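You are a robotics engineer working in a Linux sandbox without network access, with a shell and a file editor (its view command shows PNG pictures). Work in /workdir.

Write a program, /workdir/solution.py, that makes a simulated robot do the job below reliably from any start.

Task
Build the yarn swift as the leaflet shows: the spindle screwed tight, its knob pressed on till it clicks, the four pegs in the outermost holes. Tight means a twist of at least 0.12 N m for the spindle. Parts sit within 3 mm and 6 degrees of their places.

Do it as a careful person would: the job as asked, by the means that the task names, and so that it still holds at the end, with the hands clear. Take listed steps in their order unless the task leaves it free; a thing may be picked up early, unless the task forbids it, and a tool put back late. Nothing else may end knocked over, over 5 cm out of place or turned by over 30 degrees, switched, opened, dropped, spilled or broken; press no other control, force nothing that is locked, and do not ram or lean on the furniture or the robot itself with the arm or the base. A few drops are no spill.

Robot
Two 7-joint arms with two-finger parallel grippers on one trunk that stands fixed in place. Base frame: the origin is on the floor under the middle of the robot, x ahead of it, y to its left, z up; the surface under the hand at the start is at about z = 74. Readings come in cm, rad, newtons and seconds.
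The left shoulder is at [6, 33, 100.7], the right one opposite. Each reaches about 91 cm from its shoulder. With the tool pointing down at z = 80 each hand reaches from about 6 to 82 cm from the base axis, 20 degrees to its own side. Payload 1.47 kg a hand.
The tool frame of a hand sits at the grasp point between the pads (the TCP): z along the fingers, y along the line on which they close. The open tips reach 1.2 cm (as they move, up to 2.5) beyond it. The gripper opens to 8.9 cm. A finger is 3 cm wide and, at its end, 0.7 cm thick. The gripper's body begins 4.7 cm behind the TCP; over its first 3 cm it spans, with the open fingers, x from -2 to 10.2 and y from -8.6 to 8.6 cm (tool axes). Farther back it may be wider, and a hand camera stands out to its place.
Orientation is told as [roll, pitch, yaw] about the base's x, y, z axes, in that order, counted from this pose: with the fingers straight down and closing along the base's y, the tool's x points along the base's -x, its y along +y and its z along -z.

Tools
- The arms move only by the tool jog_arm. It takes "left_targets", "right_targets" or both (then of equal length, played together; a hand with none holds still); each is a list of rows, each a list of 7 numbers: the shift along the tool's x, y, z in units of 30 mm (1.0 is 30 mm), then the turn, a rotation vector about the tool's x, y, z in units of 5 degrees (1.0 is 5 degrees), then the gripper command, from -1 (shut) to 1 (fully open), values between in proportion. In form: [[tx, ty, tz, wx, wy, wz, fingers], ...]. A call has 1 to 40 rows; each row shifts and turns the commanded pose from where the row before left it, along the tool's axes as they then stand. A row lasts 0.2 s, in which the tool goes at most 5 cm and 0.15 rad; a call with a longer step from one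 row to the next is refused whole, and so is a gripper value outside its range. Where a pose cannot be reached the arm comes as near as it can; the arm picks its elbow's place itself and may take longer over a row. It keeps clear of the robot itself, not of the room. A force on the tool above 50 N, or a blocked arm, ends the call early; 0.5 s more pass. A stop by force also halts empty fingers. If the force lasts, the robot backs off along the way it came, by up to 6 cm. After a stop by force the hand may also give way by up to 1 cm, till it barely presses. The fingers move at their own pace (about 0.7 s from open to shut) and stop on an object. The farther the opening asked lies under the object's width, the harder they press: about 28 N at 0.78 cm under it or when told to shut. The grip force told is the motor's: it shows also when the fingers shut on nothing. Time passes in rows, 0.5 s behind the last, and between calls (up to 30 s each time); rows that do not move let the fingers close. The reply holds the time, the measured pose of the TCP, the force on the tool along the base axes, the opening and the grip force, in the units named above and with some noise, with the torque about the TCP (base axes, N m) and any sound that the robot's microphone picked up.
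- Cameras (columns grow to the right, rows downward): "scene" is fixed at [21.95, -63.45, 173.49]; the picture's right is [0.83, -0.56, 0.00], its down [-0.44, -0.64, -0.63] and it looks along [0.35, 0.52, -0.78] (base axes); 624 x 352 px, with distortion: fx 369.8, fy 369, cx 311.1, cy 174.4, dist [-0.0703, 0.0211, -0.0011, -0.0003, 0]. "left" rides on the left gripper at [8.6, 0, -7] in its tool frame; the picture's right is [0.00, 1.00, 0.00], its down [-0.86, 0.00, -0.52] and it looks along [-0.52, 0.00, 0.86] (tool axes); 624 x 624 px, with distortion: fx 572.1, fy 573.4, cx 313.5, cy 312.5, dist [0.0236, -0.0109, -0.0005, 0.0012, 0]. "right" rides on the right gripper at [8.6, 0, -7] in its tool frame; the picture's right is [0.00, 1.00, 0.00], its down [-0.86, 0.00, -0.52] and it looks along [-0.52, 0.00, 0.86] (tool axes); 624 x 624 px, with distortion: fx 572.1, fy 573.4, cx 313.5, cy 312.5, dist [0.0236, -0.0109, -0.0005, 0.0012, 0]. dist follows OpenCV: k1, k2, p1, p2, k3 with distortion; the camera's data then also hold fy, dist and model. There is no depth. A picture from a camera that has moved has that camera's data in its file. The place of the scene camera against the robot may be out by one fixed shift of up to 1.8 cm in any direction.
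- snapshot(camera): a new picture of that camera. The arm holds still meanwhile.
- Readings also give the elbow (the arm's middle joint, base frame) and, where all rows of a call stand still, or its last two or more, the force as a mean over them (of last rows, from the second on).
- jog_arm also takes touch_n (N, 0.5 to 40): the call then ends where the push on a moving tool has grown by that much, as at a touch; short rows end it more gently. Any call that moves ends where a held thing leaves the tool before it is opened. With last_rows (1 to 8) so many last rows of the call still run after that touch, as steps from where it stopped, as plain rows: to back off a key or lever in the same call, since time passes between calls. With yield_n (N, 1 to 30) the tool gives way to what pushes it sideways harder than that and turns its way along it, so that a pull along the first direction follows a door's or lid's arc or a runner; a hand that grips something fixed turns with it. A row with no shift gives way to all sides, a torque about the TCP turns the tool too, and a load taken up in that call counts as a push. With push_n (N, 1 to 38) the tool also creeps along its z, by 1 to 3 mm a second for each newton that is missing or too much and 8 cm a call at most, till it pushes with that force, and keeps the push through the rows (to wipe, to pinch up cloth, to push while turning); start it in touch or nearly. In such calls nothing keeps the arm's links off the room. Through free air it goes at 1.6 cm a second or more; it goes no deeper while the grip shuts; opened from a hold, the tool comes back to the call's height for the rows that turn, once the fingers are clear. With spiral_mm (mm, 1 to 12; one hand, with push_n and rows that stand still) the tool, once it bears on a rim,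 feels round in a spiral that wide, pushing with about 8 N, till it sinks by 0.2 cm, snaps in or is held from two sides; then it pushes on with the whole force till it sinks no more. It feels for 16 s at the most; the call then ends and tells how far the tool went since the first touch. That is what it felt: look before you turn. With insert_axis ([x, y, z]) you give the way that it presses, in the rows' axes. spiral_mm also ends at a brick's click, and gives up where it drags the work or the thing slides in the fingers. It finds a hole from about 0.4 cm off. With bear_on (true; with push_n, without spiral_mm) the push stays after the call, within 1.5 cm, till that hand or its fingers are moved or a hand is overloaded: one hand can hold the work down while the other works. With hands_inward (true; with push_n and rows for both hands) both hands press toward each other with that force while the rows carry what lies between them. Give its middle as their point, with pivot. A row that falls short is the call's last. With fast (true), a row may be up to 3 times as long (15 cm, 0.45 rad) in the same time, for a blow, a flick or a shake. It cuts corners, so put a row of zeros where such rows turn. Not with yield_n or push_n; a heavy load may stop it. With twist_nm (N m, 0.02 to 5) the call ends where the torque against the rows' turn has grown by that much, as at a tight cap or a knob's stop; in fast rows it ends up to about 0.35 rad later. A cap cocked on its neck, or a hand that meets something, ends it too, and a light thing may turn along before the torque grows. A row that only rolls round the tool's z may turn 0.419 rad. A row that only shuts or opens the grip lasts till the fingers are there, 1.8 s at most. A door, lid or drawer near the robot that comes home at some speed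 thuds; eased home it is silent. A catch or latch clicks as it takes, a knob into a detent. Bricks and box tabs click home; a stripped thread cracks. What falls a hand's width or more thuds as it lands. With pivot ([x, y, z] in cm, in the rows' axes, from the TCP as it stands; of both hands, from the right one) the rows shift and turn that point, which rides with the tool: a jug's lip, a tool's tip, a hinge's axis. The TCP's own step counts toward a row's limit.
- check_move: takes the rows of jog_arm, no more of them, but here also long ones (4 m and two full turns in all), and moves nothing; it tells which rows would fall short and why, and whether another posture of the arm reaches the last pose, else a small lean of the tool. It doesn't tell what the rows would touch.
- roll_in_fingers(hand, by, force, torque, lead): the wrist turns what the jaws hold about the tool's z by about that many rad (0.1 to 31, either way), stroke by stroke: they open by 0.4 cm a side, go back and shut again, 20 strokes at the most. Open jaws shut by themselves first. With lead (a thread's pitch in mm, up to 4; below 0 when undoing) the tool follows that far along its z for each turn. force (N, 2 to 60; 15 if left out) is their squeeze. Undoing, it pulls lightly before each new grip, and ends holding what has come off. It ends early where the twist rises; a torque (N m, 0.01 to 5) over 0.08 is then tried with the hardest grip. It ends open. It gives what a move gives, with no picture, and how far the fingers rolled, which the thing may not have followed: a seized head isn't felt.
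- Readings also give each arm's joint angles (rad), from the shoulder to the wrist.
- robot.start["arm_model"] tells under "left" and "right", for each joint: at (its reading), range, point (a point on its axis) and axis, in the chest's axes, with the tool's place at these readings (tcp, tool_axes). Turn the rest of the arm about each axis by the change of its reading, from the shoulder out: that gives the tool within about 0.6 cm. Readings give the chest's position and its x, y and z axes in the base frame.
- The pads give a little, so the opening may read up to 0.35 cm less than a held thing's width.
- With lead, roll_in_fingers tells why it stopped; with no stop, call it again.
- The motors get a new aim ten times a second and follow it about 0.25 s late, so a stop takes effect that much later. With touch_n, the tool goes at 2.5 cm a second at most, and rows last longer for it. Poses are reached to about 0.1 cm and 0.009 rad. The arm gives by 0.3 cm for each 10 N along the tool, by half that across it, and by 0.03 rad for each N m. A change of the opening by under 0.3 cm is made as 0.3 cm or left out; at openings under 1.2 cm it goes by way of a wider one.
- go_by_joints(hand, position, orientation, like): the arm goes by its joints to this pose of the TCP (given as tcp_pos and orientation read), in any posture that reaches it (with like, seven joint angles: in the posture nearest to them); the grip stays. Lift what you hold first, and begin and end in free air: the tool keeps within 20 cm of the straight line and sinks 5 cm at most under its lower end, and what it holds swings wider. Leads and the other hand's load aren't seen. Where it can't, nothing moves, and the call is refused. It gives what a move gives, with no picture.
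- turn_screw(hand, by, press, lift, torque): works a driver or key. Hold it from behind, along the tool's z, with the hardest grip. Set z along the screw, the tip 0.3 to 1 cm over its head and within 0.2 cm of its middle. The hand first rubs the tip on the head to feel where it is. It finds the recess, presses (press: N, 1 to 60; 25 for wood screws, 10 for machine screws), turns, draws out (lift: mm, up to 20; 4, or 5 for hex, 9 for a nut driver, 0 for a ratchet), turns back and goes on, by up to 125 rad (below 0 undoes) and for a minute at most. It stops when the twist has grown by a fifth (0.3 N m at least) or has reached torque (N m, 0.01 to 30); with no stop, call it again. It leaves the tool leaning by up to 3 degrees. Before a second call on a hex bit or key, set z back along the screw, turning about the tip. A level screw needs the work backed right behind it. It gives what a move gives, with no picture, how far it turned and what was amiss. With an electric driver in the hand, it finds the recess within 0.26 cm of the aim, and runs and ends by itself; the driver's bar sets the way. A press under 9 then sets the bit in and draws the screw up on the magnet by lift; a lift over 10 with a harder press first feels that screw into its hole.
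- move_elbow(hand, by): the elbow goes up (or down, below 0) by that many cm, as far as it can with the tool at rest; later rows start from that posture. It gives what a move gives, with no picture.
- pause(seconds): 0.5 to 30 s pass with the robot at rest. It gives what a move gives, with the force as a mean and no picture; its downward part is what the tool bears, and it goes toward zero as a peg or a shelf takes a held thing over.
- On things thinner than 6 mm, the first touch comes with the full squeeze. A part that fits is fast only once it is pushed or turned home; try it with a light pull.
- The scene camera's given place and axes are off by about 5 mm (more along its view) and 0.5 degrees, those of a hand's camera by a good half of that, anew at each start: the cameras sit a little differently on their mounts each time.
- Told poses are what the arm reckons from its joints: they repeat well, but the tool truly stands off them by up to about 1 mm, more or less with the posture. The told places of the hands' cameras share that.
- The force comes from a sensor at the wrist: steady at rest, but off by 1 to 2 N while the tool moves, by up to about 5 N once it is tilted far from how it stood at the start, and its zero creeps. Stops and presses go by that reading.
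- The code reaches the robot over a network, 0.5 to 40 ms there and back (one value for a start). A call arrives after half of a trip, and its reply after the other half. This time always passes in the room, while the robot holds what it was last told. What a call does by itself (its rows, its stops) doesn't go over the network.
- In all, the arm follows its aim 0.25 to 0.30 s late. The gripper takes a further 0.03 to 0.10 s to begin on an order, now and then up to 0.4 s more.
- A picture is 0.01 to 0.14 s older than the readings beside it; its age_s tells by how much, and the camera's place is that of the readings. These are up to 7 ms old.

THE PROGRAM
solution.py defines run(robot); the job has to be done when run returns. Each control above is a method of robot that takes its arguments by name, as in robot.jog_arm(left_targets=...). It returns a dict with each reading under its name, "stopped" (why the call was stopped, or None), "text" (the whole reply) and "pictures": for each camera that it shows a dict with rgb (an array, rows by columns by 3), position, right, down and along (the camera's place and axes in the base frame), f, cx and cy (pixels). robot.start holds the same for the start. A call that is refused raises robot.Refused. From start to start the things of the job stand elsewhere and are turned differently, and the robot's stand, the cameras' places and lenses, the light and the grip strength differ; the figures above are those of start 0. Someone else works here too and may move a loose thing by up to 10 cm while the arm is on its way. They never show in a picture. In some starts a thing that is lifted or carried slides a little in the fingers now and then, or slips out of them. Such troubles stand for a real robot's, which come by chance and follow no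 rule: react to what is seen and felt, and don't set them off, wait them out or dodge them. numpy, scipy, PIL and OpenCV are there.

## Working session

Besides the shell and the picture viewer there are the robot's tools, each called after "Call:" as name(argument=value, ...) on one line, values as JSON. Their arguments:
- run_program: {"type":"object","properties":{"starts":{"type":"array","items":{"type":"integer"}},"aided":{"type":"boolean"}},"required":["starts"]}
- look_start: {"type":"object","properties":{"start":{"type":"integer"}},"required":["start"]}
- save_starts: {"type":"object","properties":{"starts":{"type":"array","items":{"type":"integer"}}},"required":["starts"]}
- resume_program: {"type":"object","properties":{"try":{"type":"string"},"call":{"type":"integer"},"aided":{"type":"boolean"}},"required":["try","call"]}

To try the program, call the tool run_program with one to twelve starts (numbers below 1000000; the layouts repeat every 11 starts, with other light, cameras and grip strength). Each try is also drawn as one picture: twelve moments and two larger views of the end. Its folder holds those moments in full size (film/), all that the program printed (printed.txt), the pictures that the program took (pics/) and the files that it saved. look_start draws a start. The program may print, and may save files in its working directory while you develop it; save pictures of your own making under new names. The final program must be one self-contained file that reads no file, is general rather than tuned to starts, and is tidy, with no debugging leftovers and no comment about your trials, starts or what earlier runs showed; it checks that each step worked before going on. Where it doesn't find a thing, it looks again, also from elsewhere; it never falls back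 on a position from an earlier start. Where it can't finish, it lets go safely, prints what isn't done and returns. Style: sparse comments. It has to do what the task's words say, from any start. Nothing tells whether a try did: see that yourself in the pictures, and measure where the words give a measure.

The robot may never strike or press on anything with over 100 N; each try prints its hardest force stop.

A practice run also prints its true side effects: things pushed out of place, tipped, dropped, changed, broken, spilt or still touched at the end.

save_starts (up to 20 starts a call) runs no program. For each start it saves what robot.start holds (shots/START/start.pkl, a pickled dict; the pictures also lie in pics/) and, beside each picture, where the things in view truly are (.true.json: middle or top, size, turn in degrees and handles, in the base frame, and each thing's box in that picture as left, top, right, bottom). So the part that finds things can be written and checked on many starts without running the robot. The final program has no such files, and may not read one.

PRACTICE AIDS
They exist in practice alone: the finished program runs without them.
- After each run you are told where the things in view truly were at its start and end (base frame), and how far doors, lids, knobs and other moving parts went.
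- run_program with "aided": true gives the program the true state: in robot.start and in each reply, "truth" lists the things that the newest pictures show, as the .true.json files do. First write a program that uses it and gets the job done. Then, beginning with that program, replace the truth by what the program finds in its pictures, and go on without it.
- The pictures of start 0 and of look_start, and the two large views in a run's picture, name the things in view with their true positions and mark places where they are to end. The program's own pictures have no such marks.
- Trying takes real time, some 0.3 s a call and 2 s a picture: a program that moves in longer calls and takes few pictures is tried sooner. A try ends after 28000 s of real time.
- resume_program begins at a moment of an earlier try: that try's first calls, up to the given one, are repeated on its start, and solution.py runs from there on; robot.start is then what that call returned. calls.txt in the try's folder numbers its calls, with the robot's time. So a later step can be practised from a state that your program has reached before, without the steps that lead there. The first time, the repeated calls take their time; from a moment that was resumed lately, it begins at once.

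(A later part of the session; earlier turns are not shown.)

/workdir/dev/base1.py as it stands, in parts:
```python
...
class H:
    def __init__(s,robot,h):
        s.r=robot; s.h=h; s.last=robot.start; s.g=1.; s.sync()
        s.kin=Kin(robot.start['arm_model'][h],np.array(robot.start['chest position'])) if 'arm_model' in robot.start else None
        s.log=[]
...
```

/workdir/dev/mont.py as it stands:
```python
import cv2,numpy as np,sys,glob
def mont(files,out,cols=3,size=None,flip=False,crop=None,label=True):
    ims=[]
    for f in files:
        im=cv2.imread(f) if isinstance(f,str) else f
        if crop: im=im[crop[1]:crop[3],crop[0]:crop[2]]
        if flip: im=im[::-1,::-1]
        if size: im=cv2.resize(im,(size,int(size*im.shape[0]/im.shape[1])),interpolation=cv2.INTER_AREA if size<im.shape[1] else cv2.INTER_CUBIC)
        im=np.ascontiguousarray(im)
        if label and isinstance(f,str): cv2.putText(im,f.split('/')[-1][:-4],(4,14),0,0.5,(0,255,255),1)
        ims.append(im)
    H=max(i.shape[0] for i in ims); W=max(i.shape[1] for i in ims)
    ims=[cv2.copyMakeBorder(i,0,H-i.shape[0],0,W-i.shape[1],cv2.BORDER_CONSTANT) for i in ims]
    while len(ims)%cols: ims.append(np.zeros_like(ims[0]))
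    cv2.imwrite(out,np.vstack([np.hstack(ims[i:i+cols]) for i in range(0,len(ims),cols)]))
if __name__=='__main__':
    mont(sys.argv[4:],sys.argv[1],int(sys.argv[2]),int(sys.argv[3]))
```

Call:
run_program(starts=[1], aided=true)

```text
start 1: the program ran to its end; ended at 252 s after 231 calls; force stops 0; side effects: none; picture: runs/006_start1/film.png
truly, at the start (base frame, cm): cross foot middle [62.5, 25.0, 76.1], turned -90.0 degrees; glide washer middle [75.1, -9.1, 75.3], turned -67.0 degrees; blue swift arm middle [52.5, 19.5, 75.8], turned -90.0 degrees; white swift arm middle [52.5, -25.5, 75.8], turned -90.0 degrees; hub disc middle [69.8, -34.3, 75.3], turned -147.0 degrees; skein peg middle [70.6, -21.2, 79.7], turned 99.0 degrees; skein peg middle [64.0, -25.3, 76.1], turned -1.0 degrees; skein peg middle [68.0, -26.3, 79.7], turned -89.0 degrees; skein peg middle [68.9, -42.8, 79.7], turned -48.0 degrees; crank pin middle [70.7, 33.8, 78.0], turned -105.0 degrees; crank grip middle [67.2, 28.8, 76.7], turned 107.0 degrees; spindle middle [71.4, 6.6, 76.1], turned -176.0 degrees; spindle knob middle [81.1, -36.8, 76.1], turned -1.0 degrees; swift foot middle [65.0, -3.0, 76.1], turned -90.0 degrees; swift work board middle [65.0, -3.0, 75.4], turned -90.0 degrees
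truly, at the end (base frame, cm): cross foot middle [62.5, 25.0, 76.1], turned -90.0 degrees; glide washer middle [75.1, -9.1, 75.3], turned -67.0 degrees; blue swift arm middle [52.5, 19.5, 75.8], turned -90.0 degrees; white swift arm middle [52.5, -25.5, 75.8], turned -90.0 degrees; hub disc middle [69.8, -34.3, 75.3], turned -147.0 degrees; skein peg middle [68.0, -26.3, 79.7], turned -89.0 degrees; skein peg middle [68.9, -42.8, 79.7], turned -48.0 degrees; crank pin middle [70.7, 33.8, 78.0], turned -105.0 degrees; crank grip middle [67.2, 28.8, 76.7], turned 107.0 degrees; spindle middle [71.4, 6.6, 76.1], turned -176.0 degrees; spindle knob middle [81.1, -36.8, 76.1], turned -1.0 degrees; swift work board middle [65.0, -3.0, 75.4], turned -90.0 degrees; swift foot middle [65.0, -3.0, 76.1], turned -90.0 degrees
 
go right [ 52.5  -29.84  90.4 ] err [-0.05 -0.09 -0.08] rot [-0.11  0.11 -0.22] F [-0.3, 0.0, -0.1] w 8.88 
go right [ 67.19 -25.5  107.51] err [ 0.04 -0.   -0.15] rot [-0.23  0.23  0.02] F [0.0, -0.2, 0.1] w 8.88 
go right [ 67.19 -25.5  107.51] err [ 0.05 -0.01 -0.07] rot [-0.06  0.11 -0.21] F [0.0, 0.0, -0.2] w 8.88 
go right [ 71.61 -10.37  95.  ] err [ 0.    0.03 -0.12] rot [ 0.13  0.36 -0.05] F [0.6, 0.5, -0.7] w 8.88 
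go right [ 71.61 -10.37  81.57] err [-0.06  0.   -0.12] rot [-0.    0.   -0.14] F [0.9, 0.0, -0.2] w 8.88 
go right [66.88 -9.1  95.  ] err [-0.04  0.   -0.02] rot [-0.11  0.12  0.25] F [0.4, -0.1, -0.2] w 8.88 
go right [66.88 -9.1  86.42] err [ 0.04 -0.03 -0.07] rot [-0.11  0.18  0.08] F [0.3, 0.1, 0.0] w 8.88 
go right [ 60.3 -25.3  95. ] err [ 0.03 -0.07 -0.06] rot [ 0.34  0.   -0.29] F [0.5, 0.1, -0.2] w 8.88 
go right [ 60.3  -25.3   88.57] err [-0.01 -0.06 -0.15] rot [ 0.3   0.12 -0.2 ] F [0.5, -0.2, -0.3] w 8.88 
go right [ 52.66 -25.3   95.  ] err [-0.    0.03 -0.09] rot [-0.11  0.23  0.08] F [0.5, -0.1, 0.1] w 8.88 
go right [ 52.66 -25.3   89.92] err [ 0.02  0.04 -0.04] rot [ 0.11  0.29 -0.08] F [-0.1, -0.1, -0.4] w 8.88 
go right [ 64.   -19.41  95.  ] err [ 0.06  0.01 -0.03] rot [ 0.29  0.11 -0.18] F [-0.3, 0.1, 0.4] w 8.88 
go right [ 64.   -19.41  92.96] err [ 0.02 -0.01 -0.04] rot [ 0.29 -0.   -0.01] F [0.1, 0.4, 0.3] w 8.88 
go right [ 66.1 -34.3  95. ] err [ 0.02 -0.04  0.01] rot [ 0.24 -0.28  0.06] F [0.6, -0.1, -0.2] w 8.88 
go right [ 66.1  -34.3   87.57] err [ 0.04  0.03 -0.04] rot [-0.   -0.34 -0.26] F [0.5, 0.0, -0.1] w 8.88 
no ik right [ 58.5 -34.3  95. ] 0.09405623911398195
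go right [ 69.8  -28.41  95.  ] err [ 0.    0.01 -0.11] rot [ 0.   -0.11  0.05] F [-0.3, 0.4, -0.2] w 8.88 
go right [ 69.8  -28.41  91.96] err [0.09 0.01 0.1 ] rot [-0.   -0.29 -0.07] F [0.1, 0.0, 0.7] w 8.88 
go right [ 77.4 -36.8  95. ] err [ 0.    0.01 -0.02] rot [-0.   -0.28 -0.03] F [0.6, -0.2, -0.5] w 8.88 
go right [ 77.4  -36.8   88.57] err [ 0.05  0.07 -0.09] rot [ 0.1  -0.17 -0.03] F [0.6, 0.1, -0.4] w 8.88 
go right [ 68.59 -36.8   95.  ] err [ 0.02  0.06 -0.02] rot [-0.   -0.1  -0.06] F [0.3, 0.1, -0.2] w 8.88 
go right [ 68.59 -36.8   88.88] err [0.03 0.07 0.03] rot [ 0.26 -0.1  -0.11] F [0.5, 0.0, -0.2] w 8.88 
go right [ 74.47 -36.8   95.  ] err [-0.05  0.06 -0.04] rot [-0.   -0.03 -0.26] F [0.5, -0.2, -0.3] w 8.88 
go right [ 74.47 -36.8   87.3 ] err [-0.01  0.07  0.05] rot [ 0.08 -0.21 -0.3 ] F [1.0, -0.3, 0.0] w 8.88
```

```bash
cd /workdir; ls runs/006_start1; grep -v '^go' runs/006_start1/printed.txt; cat > dev/showlog.py <<'E'
import pickle,sys,cv2,numpy as np
sys.path.insert(0,'/workdir/dev')
from mont import mont
def show(log,idx,out,cols=3,size=None):
    ims=[]
    for i in idx:
        im=np.ascontiguousarray(log[i]['pic']['rgb'][...,::-1]); cv2.putText(im,f"{i} {log[i]['tag']}",(4,16),0,0.6,(0,255,255),1); ims.append(im)
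    mont(ims,out,cols,size)
if __name__=='__main__':
    log=pickle.load(open(sys.argv[1],'rb'))
    show(log,[int(x) for x in sys.argv[5:]],sys.argv[2],int(sys.argv[3]),int(sys.argv[4]))
E
python3 -c "
import pickle
log=pickle.load(open('runs/006_start1/log.pkl','rb'))
print([(i,l['tag']) for i,l in enumerate(log)])"
```

```text
calls.txt
film
film.png
log.pkl
pics
printed.txt
solution.py
no ik left [60.  31.5 95. ] 0.07476408447349539
joints left [69.   38.27 95.  ] err [-0.06  0.03  0.08] rot [ 0.09 -0.11  0.12] None
no ik left [70.3  4.6 95. ] 0.015050849411033664
joints right [ 52.5  -21.16  95.  ] err [0.03 0.   0.  ] rot [ 0.11  0.17 -0.18] None
no ik right [ 58.5 -34.3  95. ] 0.09405623911398195
[(0, 'fingers'), (1, 'fingers'), (2, 'fingers'), (3, 'fingers'), (4, 'fingers'), (5, 'blue'), (6, 'blue'), (7, 'blue'), (8, 'blue'), (9, 'blue'), (10, 'blue'), (11, 'blue'), (12, 'blue end'), (13, 'cross'), (14, 'cross'), (15, 'cross'), (16, 'cross'), (17, 'crank'), (18, 'crank'), (19, 'crank'), (20, 'crank'), (21, 'spindle'), (22, 'spindle'), (23, 'spindle'), (24, 'foot'), (25, 'foot'), (26, 'foot'), (27, 'fingers'), (28, 'fingers'), (29, 'fingers'), (30, 'fingers'), (31, 'fingers'), (32, 'white'), (33, 'white'), (34, 'white'), (35, 'white'), (36, 'white'), (37, 'white'), (38, 'white'), (39, 'washer'), (40, 'washer'), (41, 'peg'), (42, 'peg'), (43, 'peg'), (44, 'disc'), (45, 'disc'), (46, 'knob'), (47, 'knob'), (48, 'knob')]
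```

```bash
cd /workdir; mkdir -p data; cp runs/006_start1/log.pkl data/g1.pkl; python3 dev/showlog.py data/g1.pkl v/a.png 3 624 6 12 13 18 21 24; python3 dev/showlog.py data/g1.pkl v/b.png 3 624 36 39 41 43 44 47
```

```text
(no output)
```

View /workdir/v/a.png

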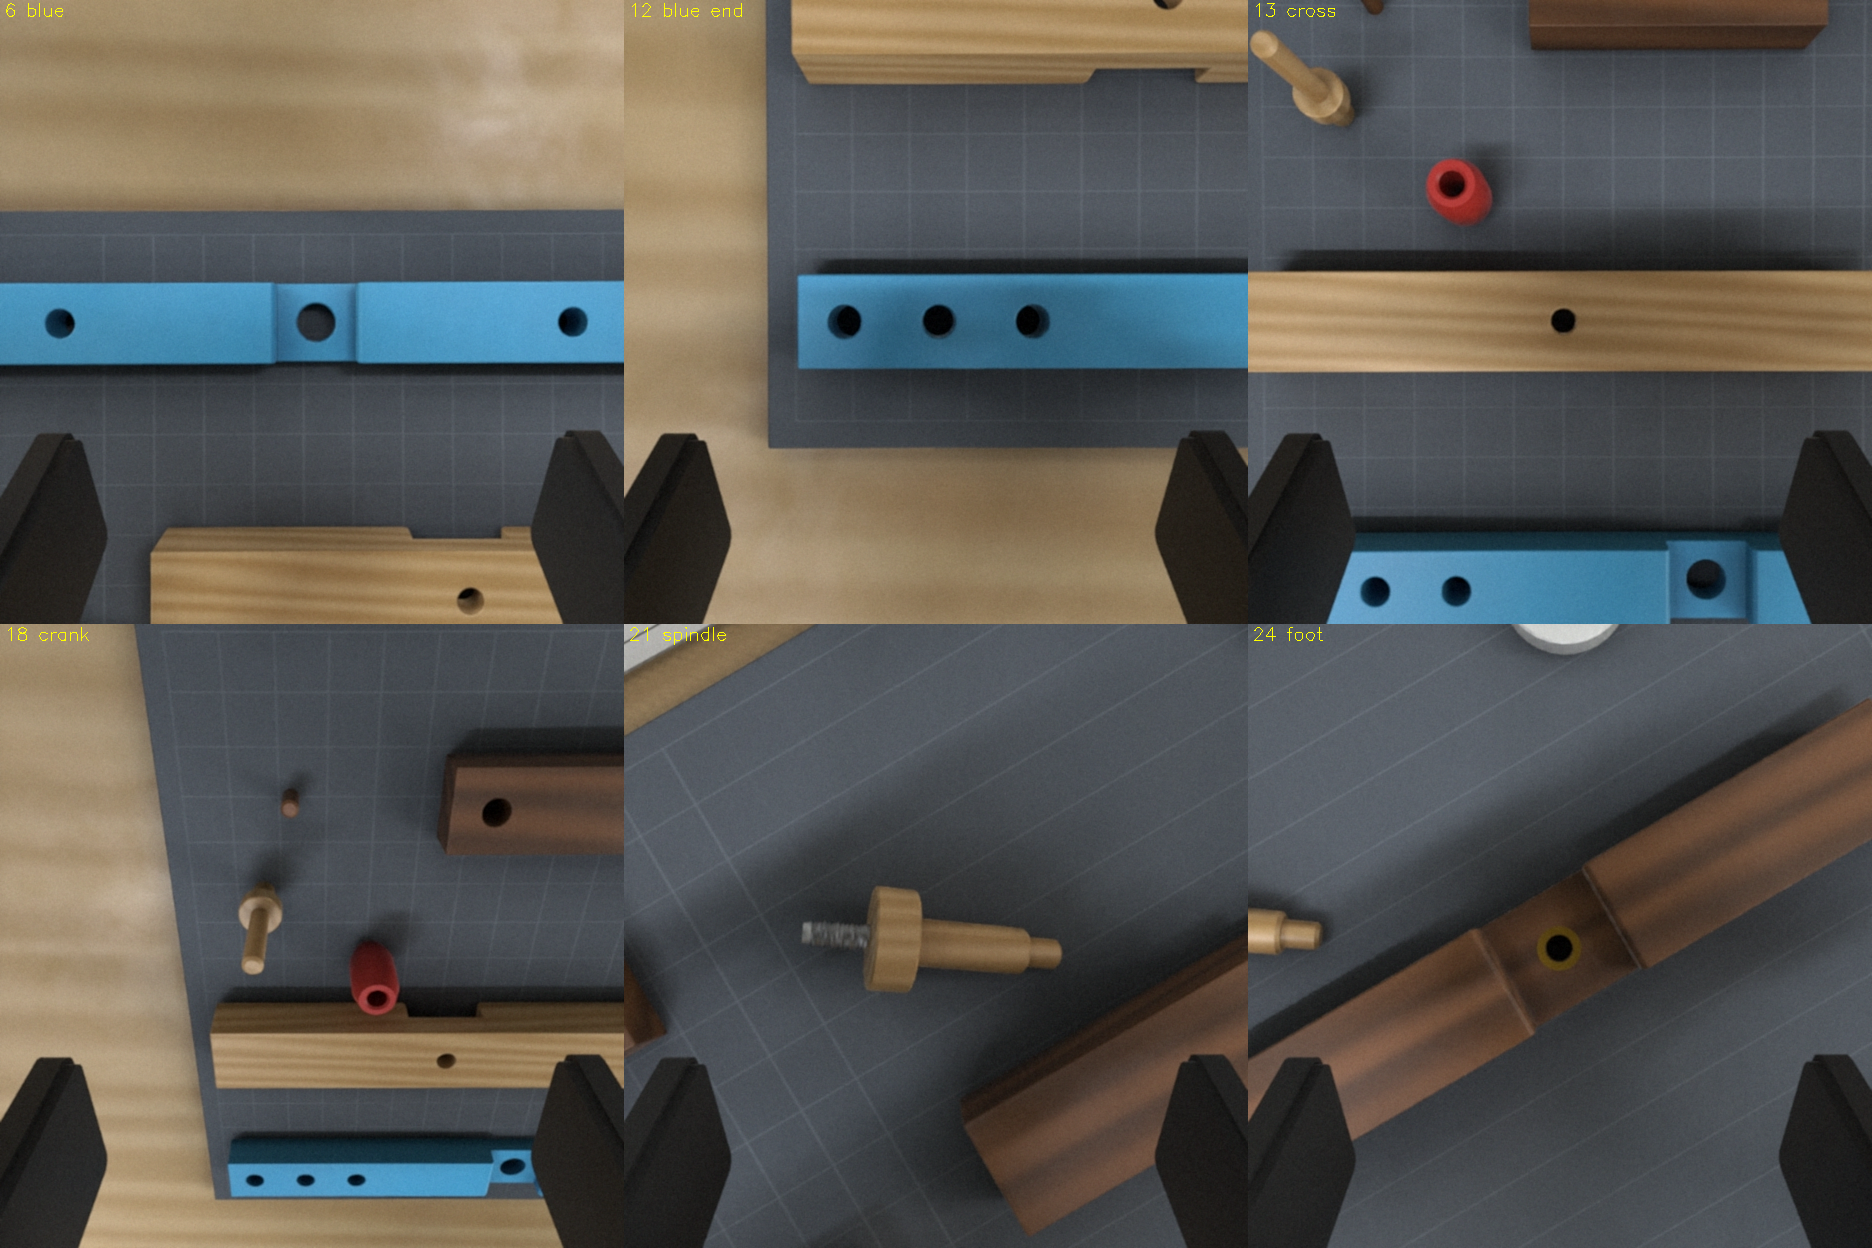

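View /workdir/v/b.png

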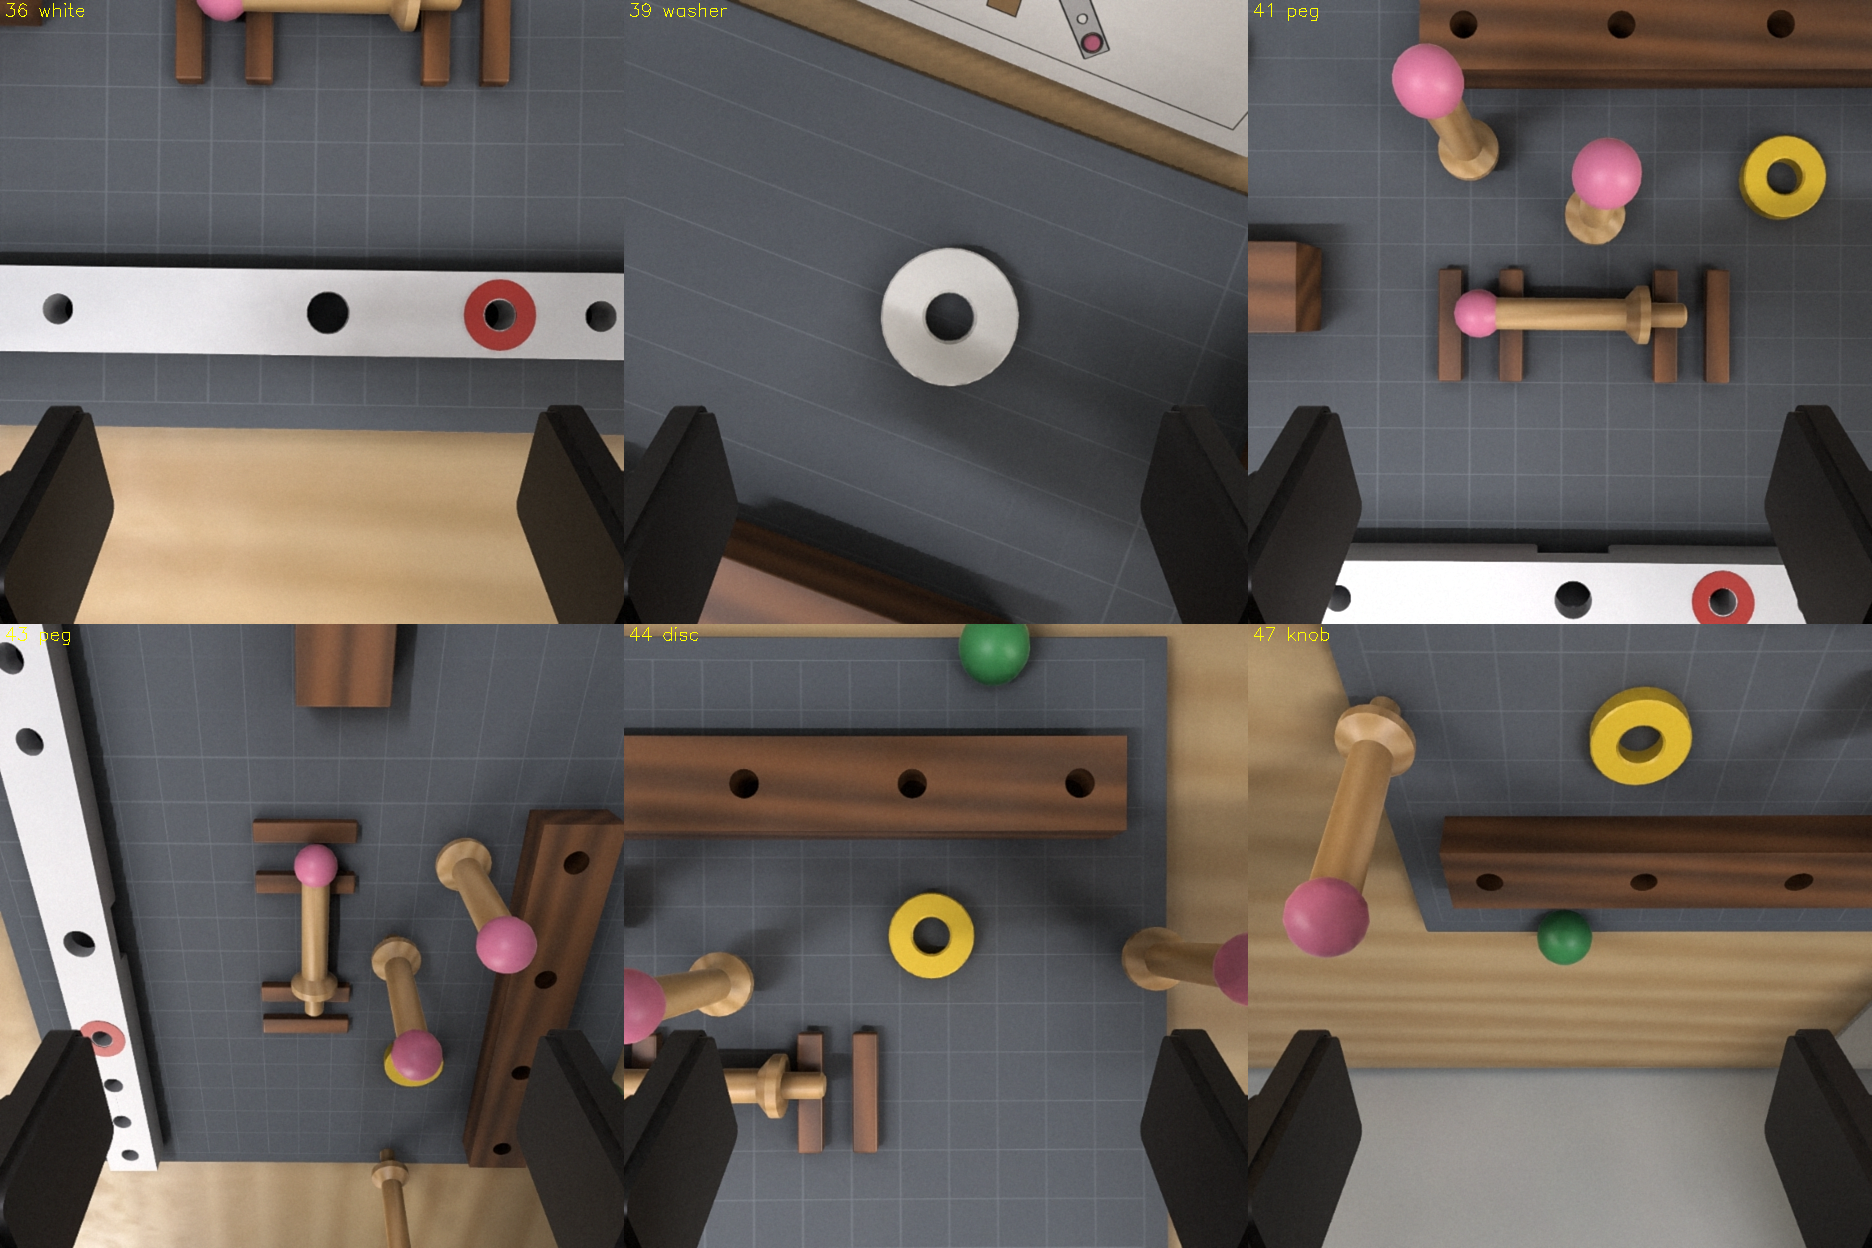

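```bash
cd /workdir; cat > dev/zoom.py <<'E'
import pickle,sys,cv2,numpy as np
sys.path.insert(0,'/workdir/dev')
from mont import mont
def crop(im,x,y,w,h,s,gamma=1,ticks=True):
    c=im[y:y+h,x:x+w,::-1]
    c=(255*(c/255.)**gamma).astype(np.uint8)
    c=np.ascontiguousarray(cv2.resize(c,None,fx=s,fy=s,interpolation=cv2.INTER_CUBIC))
    if ticks:
        for u in range((x//20+1)*20,x+w,20): cv2.line(c,(int((u-x+.5)*s),0),(int((u-x+.5)*s),8),(0,255,255)); cv2.putText(c,str(u),(int((u-x+.5)*s)-12,20),0,0.4,(0,255,255))
        for v in range((y//20+1)*20,y+h,20): cv2.line(c,(0,int((v-y+.5)*s)),(8,int((v-y+.5)*s)),(0,255,255)); cv2.putText(c,str(v),(10,int((v-y+.5)*s)+4),0,0.4,(0,255,255))
    return c
E
python3 -c "
import sys; sys.path.insert(0,'dev')
from zoom import *
log=pickle.load(open('data/g1.pkl','rb')); I=lambda i:log[i]['pic']['rgb']
mont([crop(I(21),160,240,300,150,3),crop(I(41),190,255,300,120,3),crop(I(28),100,380,300,240,3,0.5),crop(I(31),0,400,200,224,3.2,0.5)],'v/a.png',2)
"
```

```text
(no output)
```

View /workdir/v/a.png

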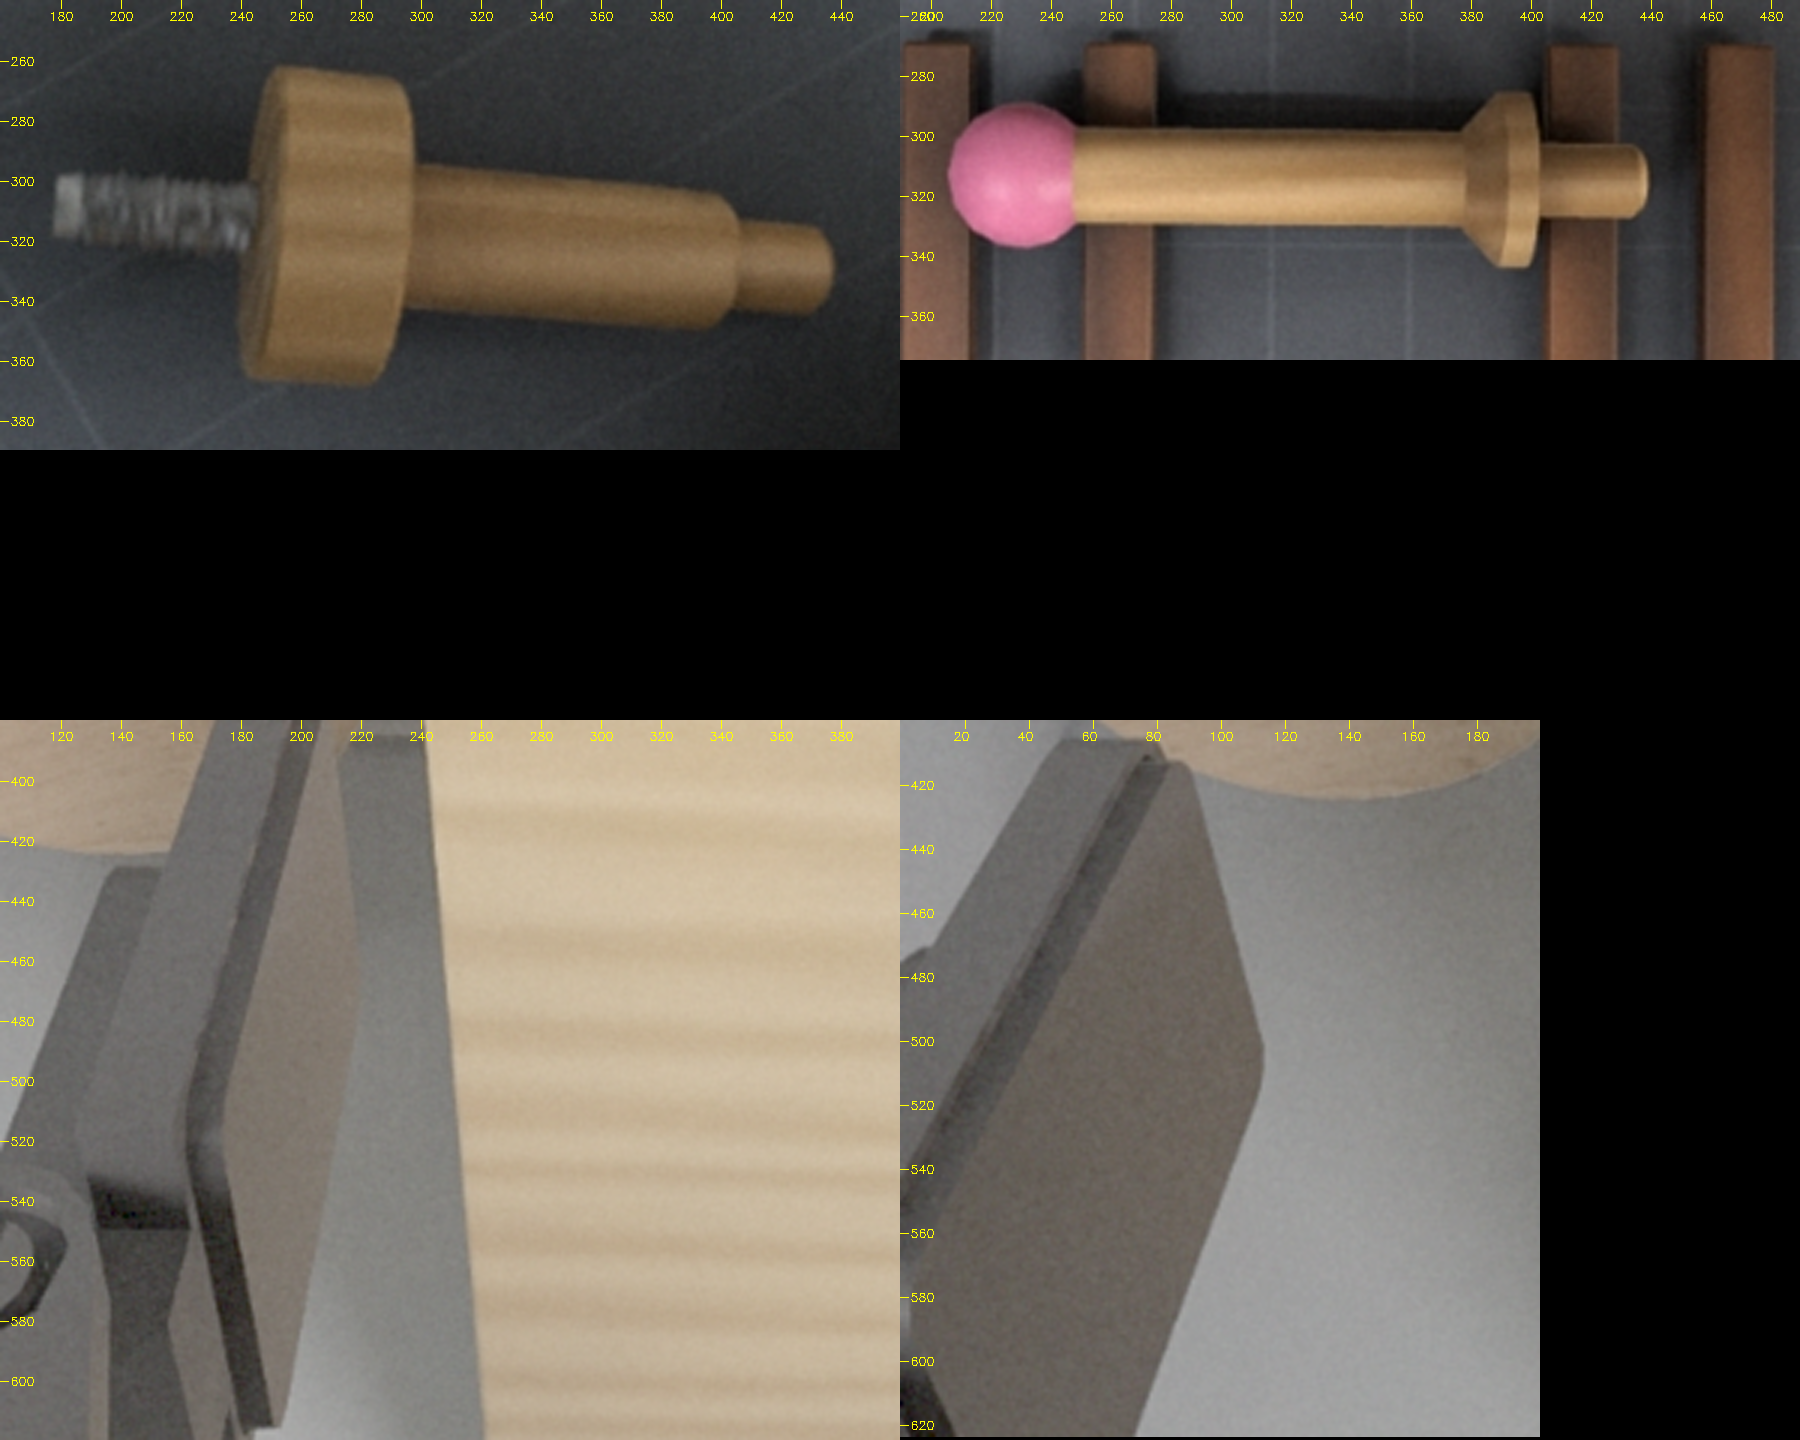

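```bash
mkdir -p /workdir/src; cd /workdir; cat > src/a_head.py <<'E'
"""Builds the yarn swift of the leaflet with two arms and their hand cameras. Lengths are in cm."""
import itertools

import cv2
import numpy as np
from scipy.spatial.transform import Rotation

DEG = np.pi / 180
X, Y, Z = np.eye(3)
TOOL_DOWN = np.diag([-1.0, 1.0, -1.0])


# ---------------------------------------------------------------- geometry

def unit(v):
    return v / np.maximum(np.linalg.norm(v, axis=-1, keepdims=True), 1e-12)


def norm(v):
    return np.linalg.norm(v, axis=-1)


def turn(vector):
    return Rotation.from_rotvec(vector).as_matrix()


def turn_of(matrix):
    return Rotation.from_matrix(matrix).as_rotvec()


def angle(a, b):
    return np.arccos(np.clip(np.sum(unit(a) * unit(b), axis=-1), -1, 1))


def swing(a, b):
    """The shortest turn that takes direction a to b."""
    axis = np.cross(a, b)
    if norm(axis) < 1e-9:
        axis = np.cross(a, X if abs(a[0]) < 0.9 else Y)
    return turn(unit(axis) * angle(a, b))


def wrap(a, period=2 * np.pi):
    return (a + period / 2) % period - period / 2


def heading(yaw):
    return np.array([np.cos(yaw), np.sin(yaw), 0.0])


class Pose:
    def __init__(self, p=(0, 0, 0), R=None):
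        self.p = np.array(p, float)
        self.R = np.eye(3) if R is None else np.array(R, float)

    def __matmul__(self, other):
        return Pose(self(other.p), self.R @ other.R)

    def __call__(self, points):
        return np.asarray(points) @ self.R.T + self.p

    def local(self, points):
        return (np.asarray(points) - self.p) @ self.R

    def inv(self):
        return Pose(-self.R.T @ self.p, self.R.T)

    def moved(self, shift):
        return Pose(self.p + shift, self.R)

    def turned(self, R, about):
        return Pose(about + R @ (self.p - about), R @ self.R)

    def toward(self, other, share):
        return Pose(self.p + share * (other.p - self.p), turn(share * turn_of(other.R @ self.R.T)) @ self.R)

    def gap(self, other):
        return norm(self.p - other.p), norm(turn_of(self.R @ other.R.T))

    @property
    def axis(self):
        return self.R[:, 2]

    @property
    def yaw(self):
        return np.arctan2(self.R[1, 0], self.R[0, 0])


def level(p, yaw=0.0):
    return Pose(p, turn(Z * yaw))
E
cat > src/b_shapes.py <<'E'


# ---------------------------------------------------------------- shapes

class Solid:
    """A shape made from a flat outline (counter-clockwise), with its edges, skin and distance field."""
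    CELL = 0.025

    def __init__(self, outline, paints):
        self.outline = np.array(outline, float)
        count = len(self.outline)
        self.paints = [paints] * count if isinstance(paints, str) else paints
        self.runs = np.roll(self.outline, -1, 0) - self.outline
        self.normals = unit(self.runs[:, ::-1] * [1, -1])
        before = np.roll(self.normals, 1, 0)
        self.convex = before[:, 0] * self.normals[:, 1] - before[:, 1] * self.normals[:, 0] > 1e-6
        self._edges, self._skin = [], []

    def add_edges(self, points, tangent, one, other, paint):
        rows = np.broadcast_arrays(points, tangent, one, other)
        self._edges.append([r.reshape(-1, 3) for r in rows] + [np.full(rows[0].size // 3, PAINTS.index(paint))])

    def add_skin(self, points, normal, paint):
        rows = np.broadcast_arrays(points, normal)
        self._skin.append([r.reshape(-1, 3) for r in rows] + [np.full(rows[0].size // 3, PAINTS.index(paint))])

    def along(self, i, spacing):
        count = int(np.ceil(norm(self.runs[i]) / spacing))
        return self.outline[i] + self.runs[i] * ((np.arange(count) + 0.5) / count)[:, None]

    def finish(self, outlines):
        self.points, self.tangents, self.one, self.other, self.paint = map(np.concatenate, zip(*self._edges))
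        self.skin, self.skin_normals, self.skin_paint = map(np.concatenate, zip(*self._skin))
        self.sharp = np.sum(self.one * self.other, 1) < 0.5
        self.low, self.high = self.points.min(0), self.points.max(0)
        self.middle, self.radius = (self.low + self.high) / 2, norm(self.high - self.low) / 2
        corners = np.concatenate(outlines)
        self.origin = corners.min(0) - 1.5
        mask = np.zeros(np.ceil((corners.max(0) + 1.5 - self.origin) / self.CELL).astype(int)[::-1], np.uint8)
        for outline in outlines:
            cv2.fillPoly(mask, [np.round((outline - self.origin) / self.CELL * 16).astype(np.int32)], 1, shift=4)
        outside, inside = (cv2.distanceTransform(m, cv2.DIST_L2, 5) for m in (1 - mask, mask))
        self.field = (outside - inside + mask) * self.CELL

    def flat_distance(self, a, b):
        cell = (np.stack([a, b], -1) - self.origin) / self.CELL
        near = np.clip(np.round(cell), 0, np.array(self.field.shape[::-1]) - 1).astype(int)
        beyond = np.maximum(norm(cell - near) - 1, 0) * self.CELL
        return self.field[near[..., 1], near[..., 0]] + beyond

    def contour(self, eye, creases=True):
        """Which edge samples may show from the eye, and which of those lie on the silhouette."""
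        sight = eye - self.points
        one, other = np.sum(sight * self.one, 1) > 0, np.sum(sight * self.other, 1) > 0
        index = np.flatnonzero((one != other) | (one & self.sharp & creases))
        return index, (one != other)[index]

    def hides(self, points, eye, margin):
        """Whether the solid, grown by margin, lies between the points and the eye."""
        ray = unit(eye - points) + 1e-9
        a, b = (self.low - 0.2 - points) / ray, (self.high + 0.2 - points) / ray
        enter = np.maximum(np.minimum(a, b).max(1), 0.1 + 3 * max(margin, 0))
        leave = np.minimum(np.maximum(a, b).min(1), norm(eye - points))
        hidden = np.zeros(len(points), bool)
        i = np.flatnonzero(leave > enter)
        if len(i):
            steps = enter[i, None] + (leave - enter)[i, None] * np.linspace(0, 1, 20)
            hidden[i] = (self.distance(points[i, None] + ray[i, None] * steps[..., None]) < margin).any(1)
        return hidden


class Lathe(Solid):
    """An outline of (radius, height) spun about z."""
    round = True

    def __init__(self, outline, paints, facets=48):
        super().__init__(outline, paints)
        phi = np.arange(facets) * 2 * np.pi / facets

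        def spin(flat, at):
            flat = np.atleast_2d(flat)[:, None]
            return np.stack(np.broadcast_arrays(flat[..., 0] * np.cos(at), flat[..., 0] * np.sin(at), flat[..., 1]), -1)

        half = np.pi / facets
        for i, (corner, run, normal) in enumerate(zip(self.outline, self.runs, self.normals)):
            if corner[0] > 0 and self.convex[i]:
                at = phi if corner[0] > 0.75 else phi[::2]
                self.add_edges(spin(corner, at), spin([1, 0], at + np.pi / 2), spin(self.normals[i - 1], at),
                               spin(normal, at), self.paints[i])
            if corner[0] + run[0] / 2 > 0:
                self.add_skin(spin(self.along(i, 0.35), phi[::3]), spin(normal, phi[::3]), self.paints[i])
                if abs(run[1]) > 0:
                    self.add_edges(spin(self.along(i, 0.15), phi), spin(unit(run), phi), spin(normal, phi - half),
                                   spin(normal, phi + half), self.paints[i])
        self.finish([self.outline, self.outline * [-1, 1]])

    def distance(self, points):
        return self.flat_distance(np.hypot(points[..., 0], points[..., 1]), points[..., 2])


class Prism(Solid):
    """An outline in (x, z) drawn out along y, with bores (x, radius, bottom, top) along z."""
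    round = False

    def __init__(self, outline, width, paint, bores=(), spacing=0.3):
        super().__init__(outline, paint)
        self.half, self.bores = width / 2, bores

        def lift(flat, y=0.0):
            flat = np.atleast_2d(flat)[:, None]
            return np.stack(np.broadcast_arrays(flat[..., 0], np.atleast_1d(y), flat[..., 1]), -1)

        count = int(np.ceil(width / spacing))
        across = (np.arange(count) + 0.5) * width / count - self.half
        for i, (corner, run, normal) in enumerate(zip(self.outline, self.runs, self.normals)):
            if self.convex[i]:
                self.add_edges(lift(corner, across), Y, lift(self.normals[i - 1]), lift(normal), paint)
            self.add_skin(lift(self.along(i, 2 * spacing), across[::2]), lift(normal), paint)
            for side in (-1, 1):
                self.add_edges(lift(self.along(i, spacing), side * self.half), lift(unit(run)), lift(normal),
                               side * Y, paint)
                self.add_skin(lift(self.along(i, 2 * spacing) - 0.1 * normal, side * self.half), side * Y, paint)
        out = np.array([heading(a) for a in np.arange(24) * np.pi / 12])
        for x, radius, bottom, top in bores:
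            for z, normal in ((bottom, -Z), (top, Z)):
                self.add_edges([x, 0, z] + radius * out, np.cross(Z, out), -out, normal, paint)
        self.finish([self.outline])

    def distance(self, points):
        flat, side = self.flat_distance(points[..., 0], points[..., 2]), np.abs(points[..., 1]) - self.half
        distance = np.hypot(np.maximum(flat, 0), np.maximum(side, 0)) + np.minimum(np.maximum(flat, side), 0)
        for x, radius, _, _ in self.bores:
            distance = np.maximum(distance, radius - np.hypot(points[..., 0] - x, points[..., 1]))
        return distance


def block(length, width, height, paint, bores=(), spacing=0.3):
    outline = [(-length / 2, 0), (length / 2, 0), (length / 2, height), (-length / 2, height)]
    return Prism(outline, width, paint, bores, spacing)


def lap_bar(length, width, height, paint, notch_up, bore, holes=()):
    a, n, h = length / 2, width / 2 + 0.03, height
    outline = [(-a, 0), (a, 0), (a, h), (n + 0.1, h), (n, h - 0.1), (n, h / 2), (-n, h / 2), (-n, h - 0.1),
               (-n - 0.1, h), (-a, h)]
    if not notch_up:
        outline = [(-x, h - z) for x, z in outline]
    bores = [(0, bore, 0, h / 2) if notch_up else (0, bore, h / 2, h)] + [(x, 0.54, 0, h) for x in holes]
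    return Prism(outline, width, paint, bores)


def ring(outer, inner, height, paint):
    return Lathe([(inner, 0), (outer, 0), (outer, height), (inner, height)], paint)


def dome(radius, centre, start, count):
    return [(radius * np.sin(a), centre + radius * np.cos(a)) for a in np.linspace(start, 0, count)]


PAINTS = ["wood", "dark", "blue", "white", "yellow", "green", "pink", "red", "mat", "steel", "black"]
PEG_HOLE, CRANK_HOLE = 15.5, 5.8
ARM_HOLES = [side * (PEG_HOLE - 3 * i) for side in (-1, 1) for i in range(3)]
SHAPES = {
    "foot": lap_bar(23, 3.6, 2.4, "dark", True, 0.4),
    "cross foot": lap_bar(23, 3.6, 2.4, "wood", False, 0.45),
    "blue arm": lap_bar(34, 3, 1.8, "blue", True, 0.73, ARM_HOLES),
    "white arm": lap_bar(34, 3, 1.8, "white", False, 0.73, ARM_HOLES + [CRANK_HOLE]),
    "washer": ring(2.0, 0.73, 0.8, "white"),
    "hub disc": ring(1.7, 0.73, 0.8, "yellow"),
    "spindle": Lathe([(0, 0), (0.3, 0), (0.3, 2.0), (1.42, 2.0), (1.5, 2.08), (1.5, 3.22), (1.42, 3.3), (0.69, 3.3),
                      (0.69, 6.55), (0.58, 6.7), (0.45, 6.7), (0.45, 7.55), (0.35, 7.7), (0, 7.7)],
                     ["steel"] * 2 + ["wood"] * 12),
    "knob": Lathe([(0, 1.2), (0.48, 1.2), (0.48, 0)] + dome(1.4, 0.9, 2.27, 10), "green"),
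    "peg": Lathe([(0, 0), (0.38, 0), (0.5, 0.15), (0.5, 1.5), (1.2, 1.5), (1.2, 1.9), (0.65, 2.45)]
                 + dome(1.0, 8.6, 2.43, 9), ["wood"] * 7 + ["pink"] * 9),
    "crank pin": Lathe([(0, 0), (0.38, 0), (0.5, 0.15), (0.5, 1.5), (0.9, 1.5), (0.9, 2.1), (0.4, 2.1), (0.4, 6.05),
                        (0.3, 6.2), (0, 6.2)], "wood"),
    "crank grip": Lathe([(0.46, 0), (0.8, 0), (1.05, 0.8), (1.05, 2.8), (0.8, 3.6), (0.46, 3.6)], "red"),
}
E
cat > dev/vis0.py <<'E'
def sample(image, uv):
    flat = np.asarray(uv, np.float32).reshape(-1, 2)
    pad = -len(flat) % 1024
    grid = np.concatenate([flat, np.zeros((pad, 2), np.float32)]).reshape(-1, 1024, 2)
    out = cv2.remap(image, grid, None, cv2.INTER_LINEAR, borderMode=cv2.BORDER_REPLICATE)
    return out.reshape(-1, *image.shape[2:])[:len(flat)].reshape(*uv.shape[:-1], *image.shape[2:])

class Camera:
    def __init__(self): self.mount=Pose()

class View:
    def __init__(self, picture, camera, tool, width):
        self.rgb=picture['rgb']; self.camera=camera; self.tool=tool; self.width=width
        self.image=cv2.GaussianBlur(self.rgb.astype(np.float32),(0,0),0.8)
        self.told=Pose(picture['position'],turn(turn_of(np.array([picture[k] for k in('right','down','along')]).T)))
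        self.focal=np.array([picture['f'],picture['fy']]); self.centre=np.array([picture['cx'],picture['cy']]); self.dist=picture['dist']
    @property
    def pose(self): return self.told@self.camera.mount
    def pixels(self, points):
        c=self.pose.local(points); depth=np.maximum(c[...,2],1e-3)
        x,y=np.clip(c[...,0]/depth,-1,1),np.clip(c[...,1]/depth,-1,1)
        k1,k2,p1,p2,k3=self.dist; r=x*x+y*y; k=1+r*(k1+r*(k2+r*k3))
        return np.stack([x*k+2*p1*x*y+p2*(r+2*x*x),y*k+p1*(r+2*y*y)+2*p2*x*y],-1)*self.focal+self.centre
    def within(self,uv,m=4): return ((uv>m)&(uv<np.array(self.rgb.shape[1::-1])-1-m)).all(-1)
    def ray(self,uv):
        K=np.array([[self.focal[0],0,self.centre[0]],[0,self.focal[1],self.centre[1]],[0,0,1]])
        n=cv2.undistortPoints(np.array(uv,float).reshape(-1,1,2),K,np.array(self.dist)).reshape(-1,2)
        return np.c_[n,np.ones(len(n))]@self.pose.R.T
    def onz(self,uv,z):
        d=self.ray(uv); p=self.pose.p; return p+d*((z-p[2])/d[:,2])[:,None]

class Thing:
    def __init__(self,kind,pose,shape=None): self.kind=kind; self.shape=shape or SHAPES[kind]; self.pose=pose
    def at(self,view): return self.pose

def edges(thing,view,others=()):
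    s=thing.shape; pose=thing.at(view); eye=view.pose.p; e=pose.local(eye)
    i,sil=s.contour(e)
    P=pose(s.points[i]); uv=view.pixels(P); ok=view.within(uv)
    ok&=~((uv[:,1]>380)&(np.abs(uv[:,0]-312)>180))
    i,sil,P,uv=i[ok],sil[ok],P[ok],uv[ok]
    ok=~s.hides(s.points[i],e,-0.03)
    for o in others:
        if o is not thing:
            q=o.at(view); ok&=~o.shape.hides(q.local(P),q.local(eye),0.05)
    i,sil,P,uv=i[ok],sil[ok],P[ok],uv[ok]
    t=unit(view.pixels(P+0.02*s.tangents[i]@pose.R.T)-uv); n=t[:,::-1]*[1,-1]
    out=view.pixels(P+0.02*(s.one[i]+s.other[i])@pose.R.T)-uv
    n*=np.where(np.sum(n*out,1)<0,-1,1)[:,None]
    return i,sil,P,uv,n

def match(view,uv,n,reach):
    steps=np.arange(-reach-2,reach+3); t=n[:,::-1]*[1,-1]
    line=uv[:,None]+n[:,None]*steps[:,None]
    prof=sum(sample(view.image,line+k*t[:,None]) for k in(-1.5,0,1.5))/3
    g=norm(prof[:,2:]-prof[:,:-2])/2
    a,b,c=g[:,:-2],g[:,1:-1],g[:,2:]; off=steps[2:-2]
    score=np.where((b>=a)&(b>c),b,0)*np.exp(-0.5*(off/reach)**2)
    k=score.argmax(1); r=np.arange(len(k)); a,b,c=a[r,k],b[r,k],c[r,k]
    return off[k]+np.clip(0.5*(a-c)/np.minimum(a-2*b+c,-1e-6),-.5,.5),np.where(score[r,k]>0,b,0)

def fit(things,views,cameras=(),reaches=(12,8,5,3,3),others=(),sig=None):
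    n=6*(len(things)+len(cameras)); start=[t.pose for t in things]+[c.mount for c in cameras]
    sig=np.concatenate([sig if sig is not None else np.tile([2,2,2,.3,.3,.3],len(things))]+[[.3]*3+[.005]*3]*len(cameras))
    for reach in reaches:
        M=[]
        for k,t in enumerate(things):
            for v in views:
                i,sil,P,uv,nn=edges(t,v,list(things)+list(others))
                if len(i)<3: continue
                d,s=match(v,uv,nn,reach)
                M.append((k,t,v,i,uv+nn*d[:,None],nn,np.clip((s-2)/8,0,1)*np.where(sil,1,.3)))
        for it in range(3):
            now=[t.pose for t in things]+[c.mount for c in cameras]
            x=np.concatenate([np.r_[a.p-b.p,turn_of(a.R@b.R.T)] for a,b in zip(now,start)])
            A=np.diag(1/sig**2); b=-x/sig**2; res=[]
            for k,t,v,i,goal,nn,w in M:
                pose=t.at(v); P=pose(t.shape.points[i]); r=np.sum(nn*(goal-v.pixels(P)),1)
                c=v.pose.local(P); g=np.c_[nn,-np.sum(nn*c[:,:2],1)/c[:,2]]*v.focal[0]/c[:,2:]
                J=np.zeros((len(r),n)); gw=g@v.pose.R.T
                J[:,6*k:6*k+6]=np.c_[gw,np.cross(P-pose.p,gw)]
                if v.camera in cameras:
                    j=6*(len(things)+cameras.index(v.camera)); J[:,j:j+6]=-np.c_[g,np.cross(c,g)]
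                ww=w/(1+(r/(reach/4))**2)**2/4
                A+=J.T@(J*ww[:,None]); b+=J.T@(ww*r); res.append((t,v,i,r,w,c[:,2]))
            d=np.linalg.solve(A,b).reshape(-1,6)
            for t,e in zip(things,d): t.pose=Pose(t.pose.p+e[:3],turn(e[3:])@t.pose.R)
            for c,e in zip(cameras,d[len(things):]): c.mount=c.mount@Pose(e[:3],turn(e[3:]))
    return res

def draw(view,things,s=1,box=None):
    im=np.ascontiguousarray(view.rgb[...,::-1]); x0=y0=0
    if box is not None: x0,y0,w,h=box; im=im[y0:y0+h,x0:x0+w]
    im=cv2.resize(im,None,fx=s,fy=s,interpolation=cv2.INTER_CUBIC)
    for t in things:
        i,sil,P,uv,n=edges(t,view,things)
        for u,k in zip(uv,sil): cv2.circle(im,tuple(np.round(((u-[x0,y0]+.5)*s-.5)*16).astype(int)),16,(0,255,0) if k else (0,0,255),-1,cv2.LINE_AA,4)
    return im
E
cat > dev/m1.py <<'E'
import pickle,sys; sys.path.insert(0,'dev')
for f in ('src/a_head.py','src/b_shapes.py','dev/vis0.py'): exec(open(f).read())
from mont import mont
np.set_printoptions(precision=3,suppress=True,linewidth=150)
log=pickle.load(open('data/g1.pkl','rb'))
C={'left':Camera(),'right':Camera()}
V=[View(l['pic'],C[l['hand']],Pose(*l['pose']),l['w']) for l in log]
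T=[Thing('foot',level([65,-3,74.9],-90*DEG)),Thing('cross foot',level([62.5,25,74.9],-90*DEG)),Thing('blue arm',level([52.5,19.5,74.9],-90*DEG)),Thing('white arm',level([52.5,-25.5,74.9],-90*DEG))]
VV=[v for v,l in zip(V,log) if l['tag']!='fingers']
res=fit(T,VV,[C['left'],C['right']],reaches=(16,12,8,5,3,3))
for t in T: print(t.kind,t.pose.p,turn_of(t.pose.R@turn(Z*90*DEG))/DEG)
for c in C.values(): print(c.mount.p,turn_of(c.mount.R)/DEG)
r=np.concatenate([x[3][x[4]>.5] for x in res]); print(len(r),np.median(np.abs(r)))
pickle.dump({k:(c.mount.p,c.mount.R) for k,c in C.items()},open('data/g1cal.pkl','wb'))
E
time python3 dev/m1.py
```

```text
foot [65.019 -3.049 74.894] [-0.032 -0.251 -0.089]
cross foot [62.512 24.954 74.901] [ 0.    -0.125  0.015]
blue arm [52.506 19.464 74.875] [-0.045 -0.127  0.049]
white arm [ 52.402 -25.599  74.938] [-0.699 -1.228 -0.172]
[-0.115 -0.291 -0.01 ] [-0.11   0.172  0.105]
[-0.099 -0.165 -0.919] [-0.731  0.28  -0.329]
8627 0.4220748656210449
real	0m2.004s
user	0m1.710s
sys	0m0.394s
```

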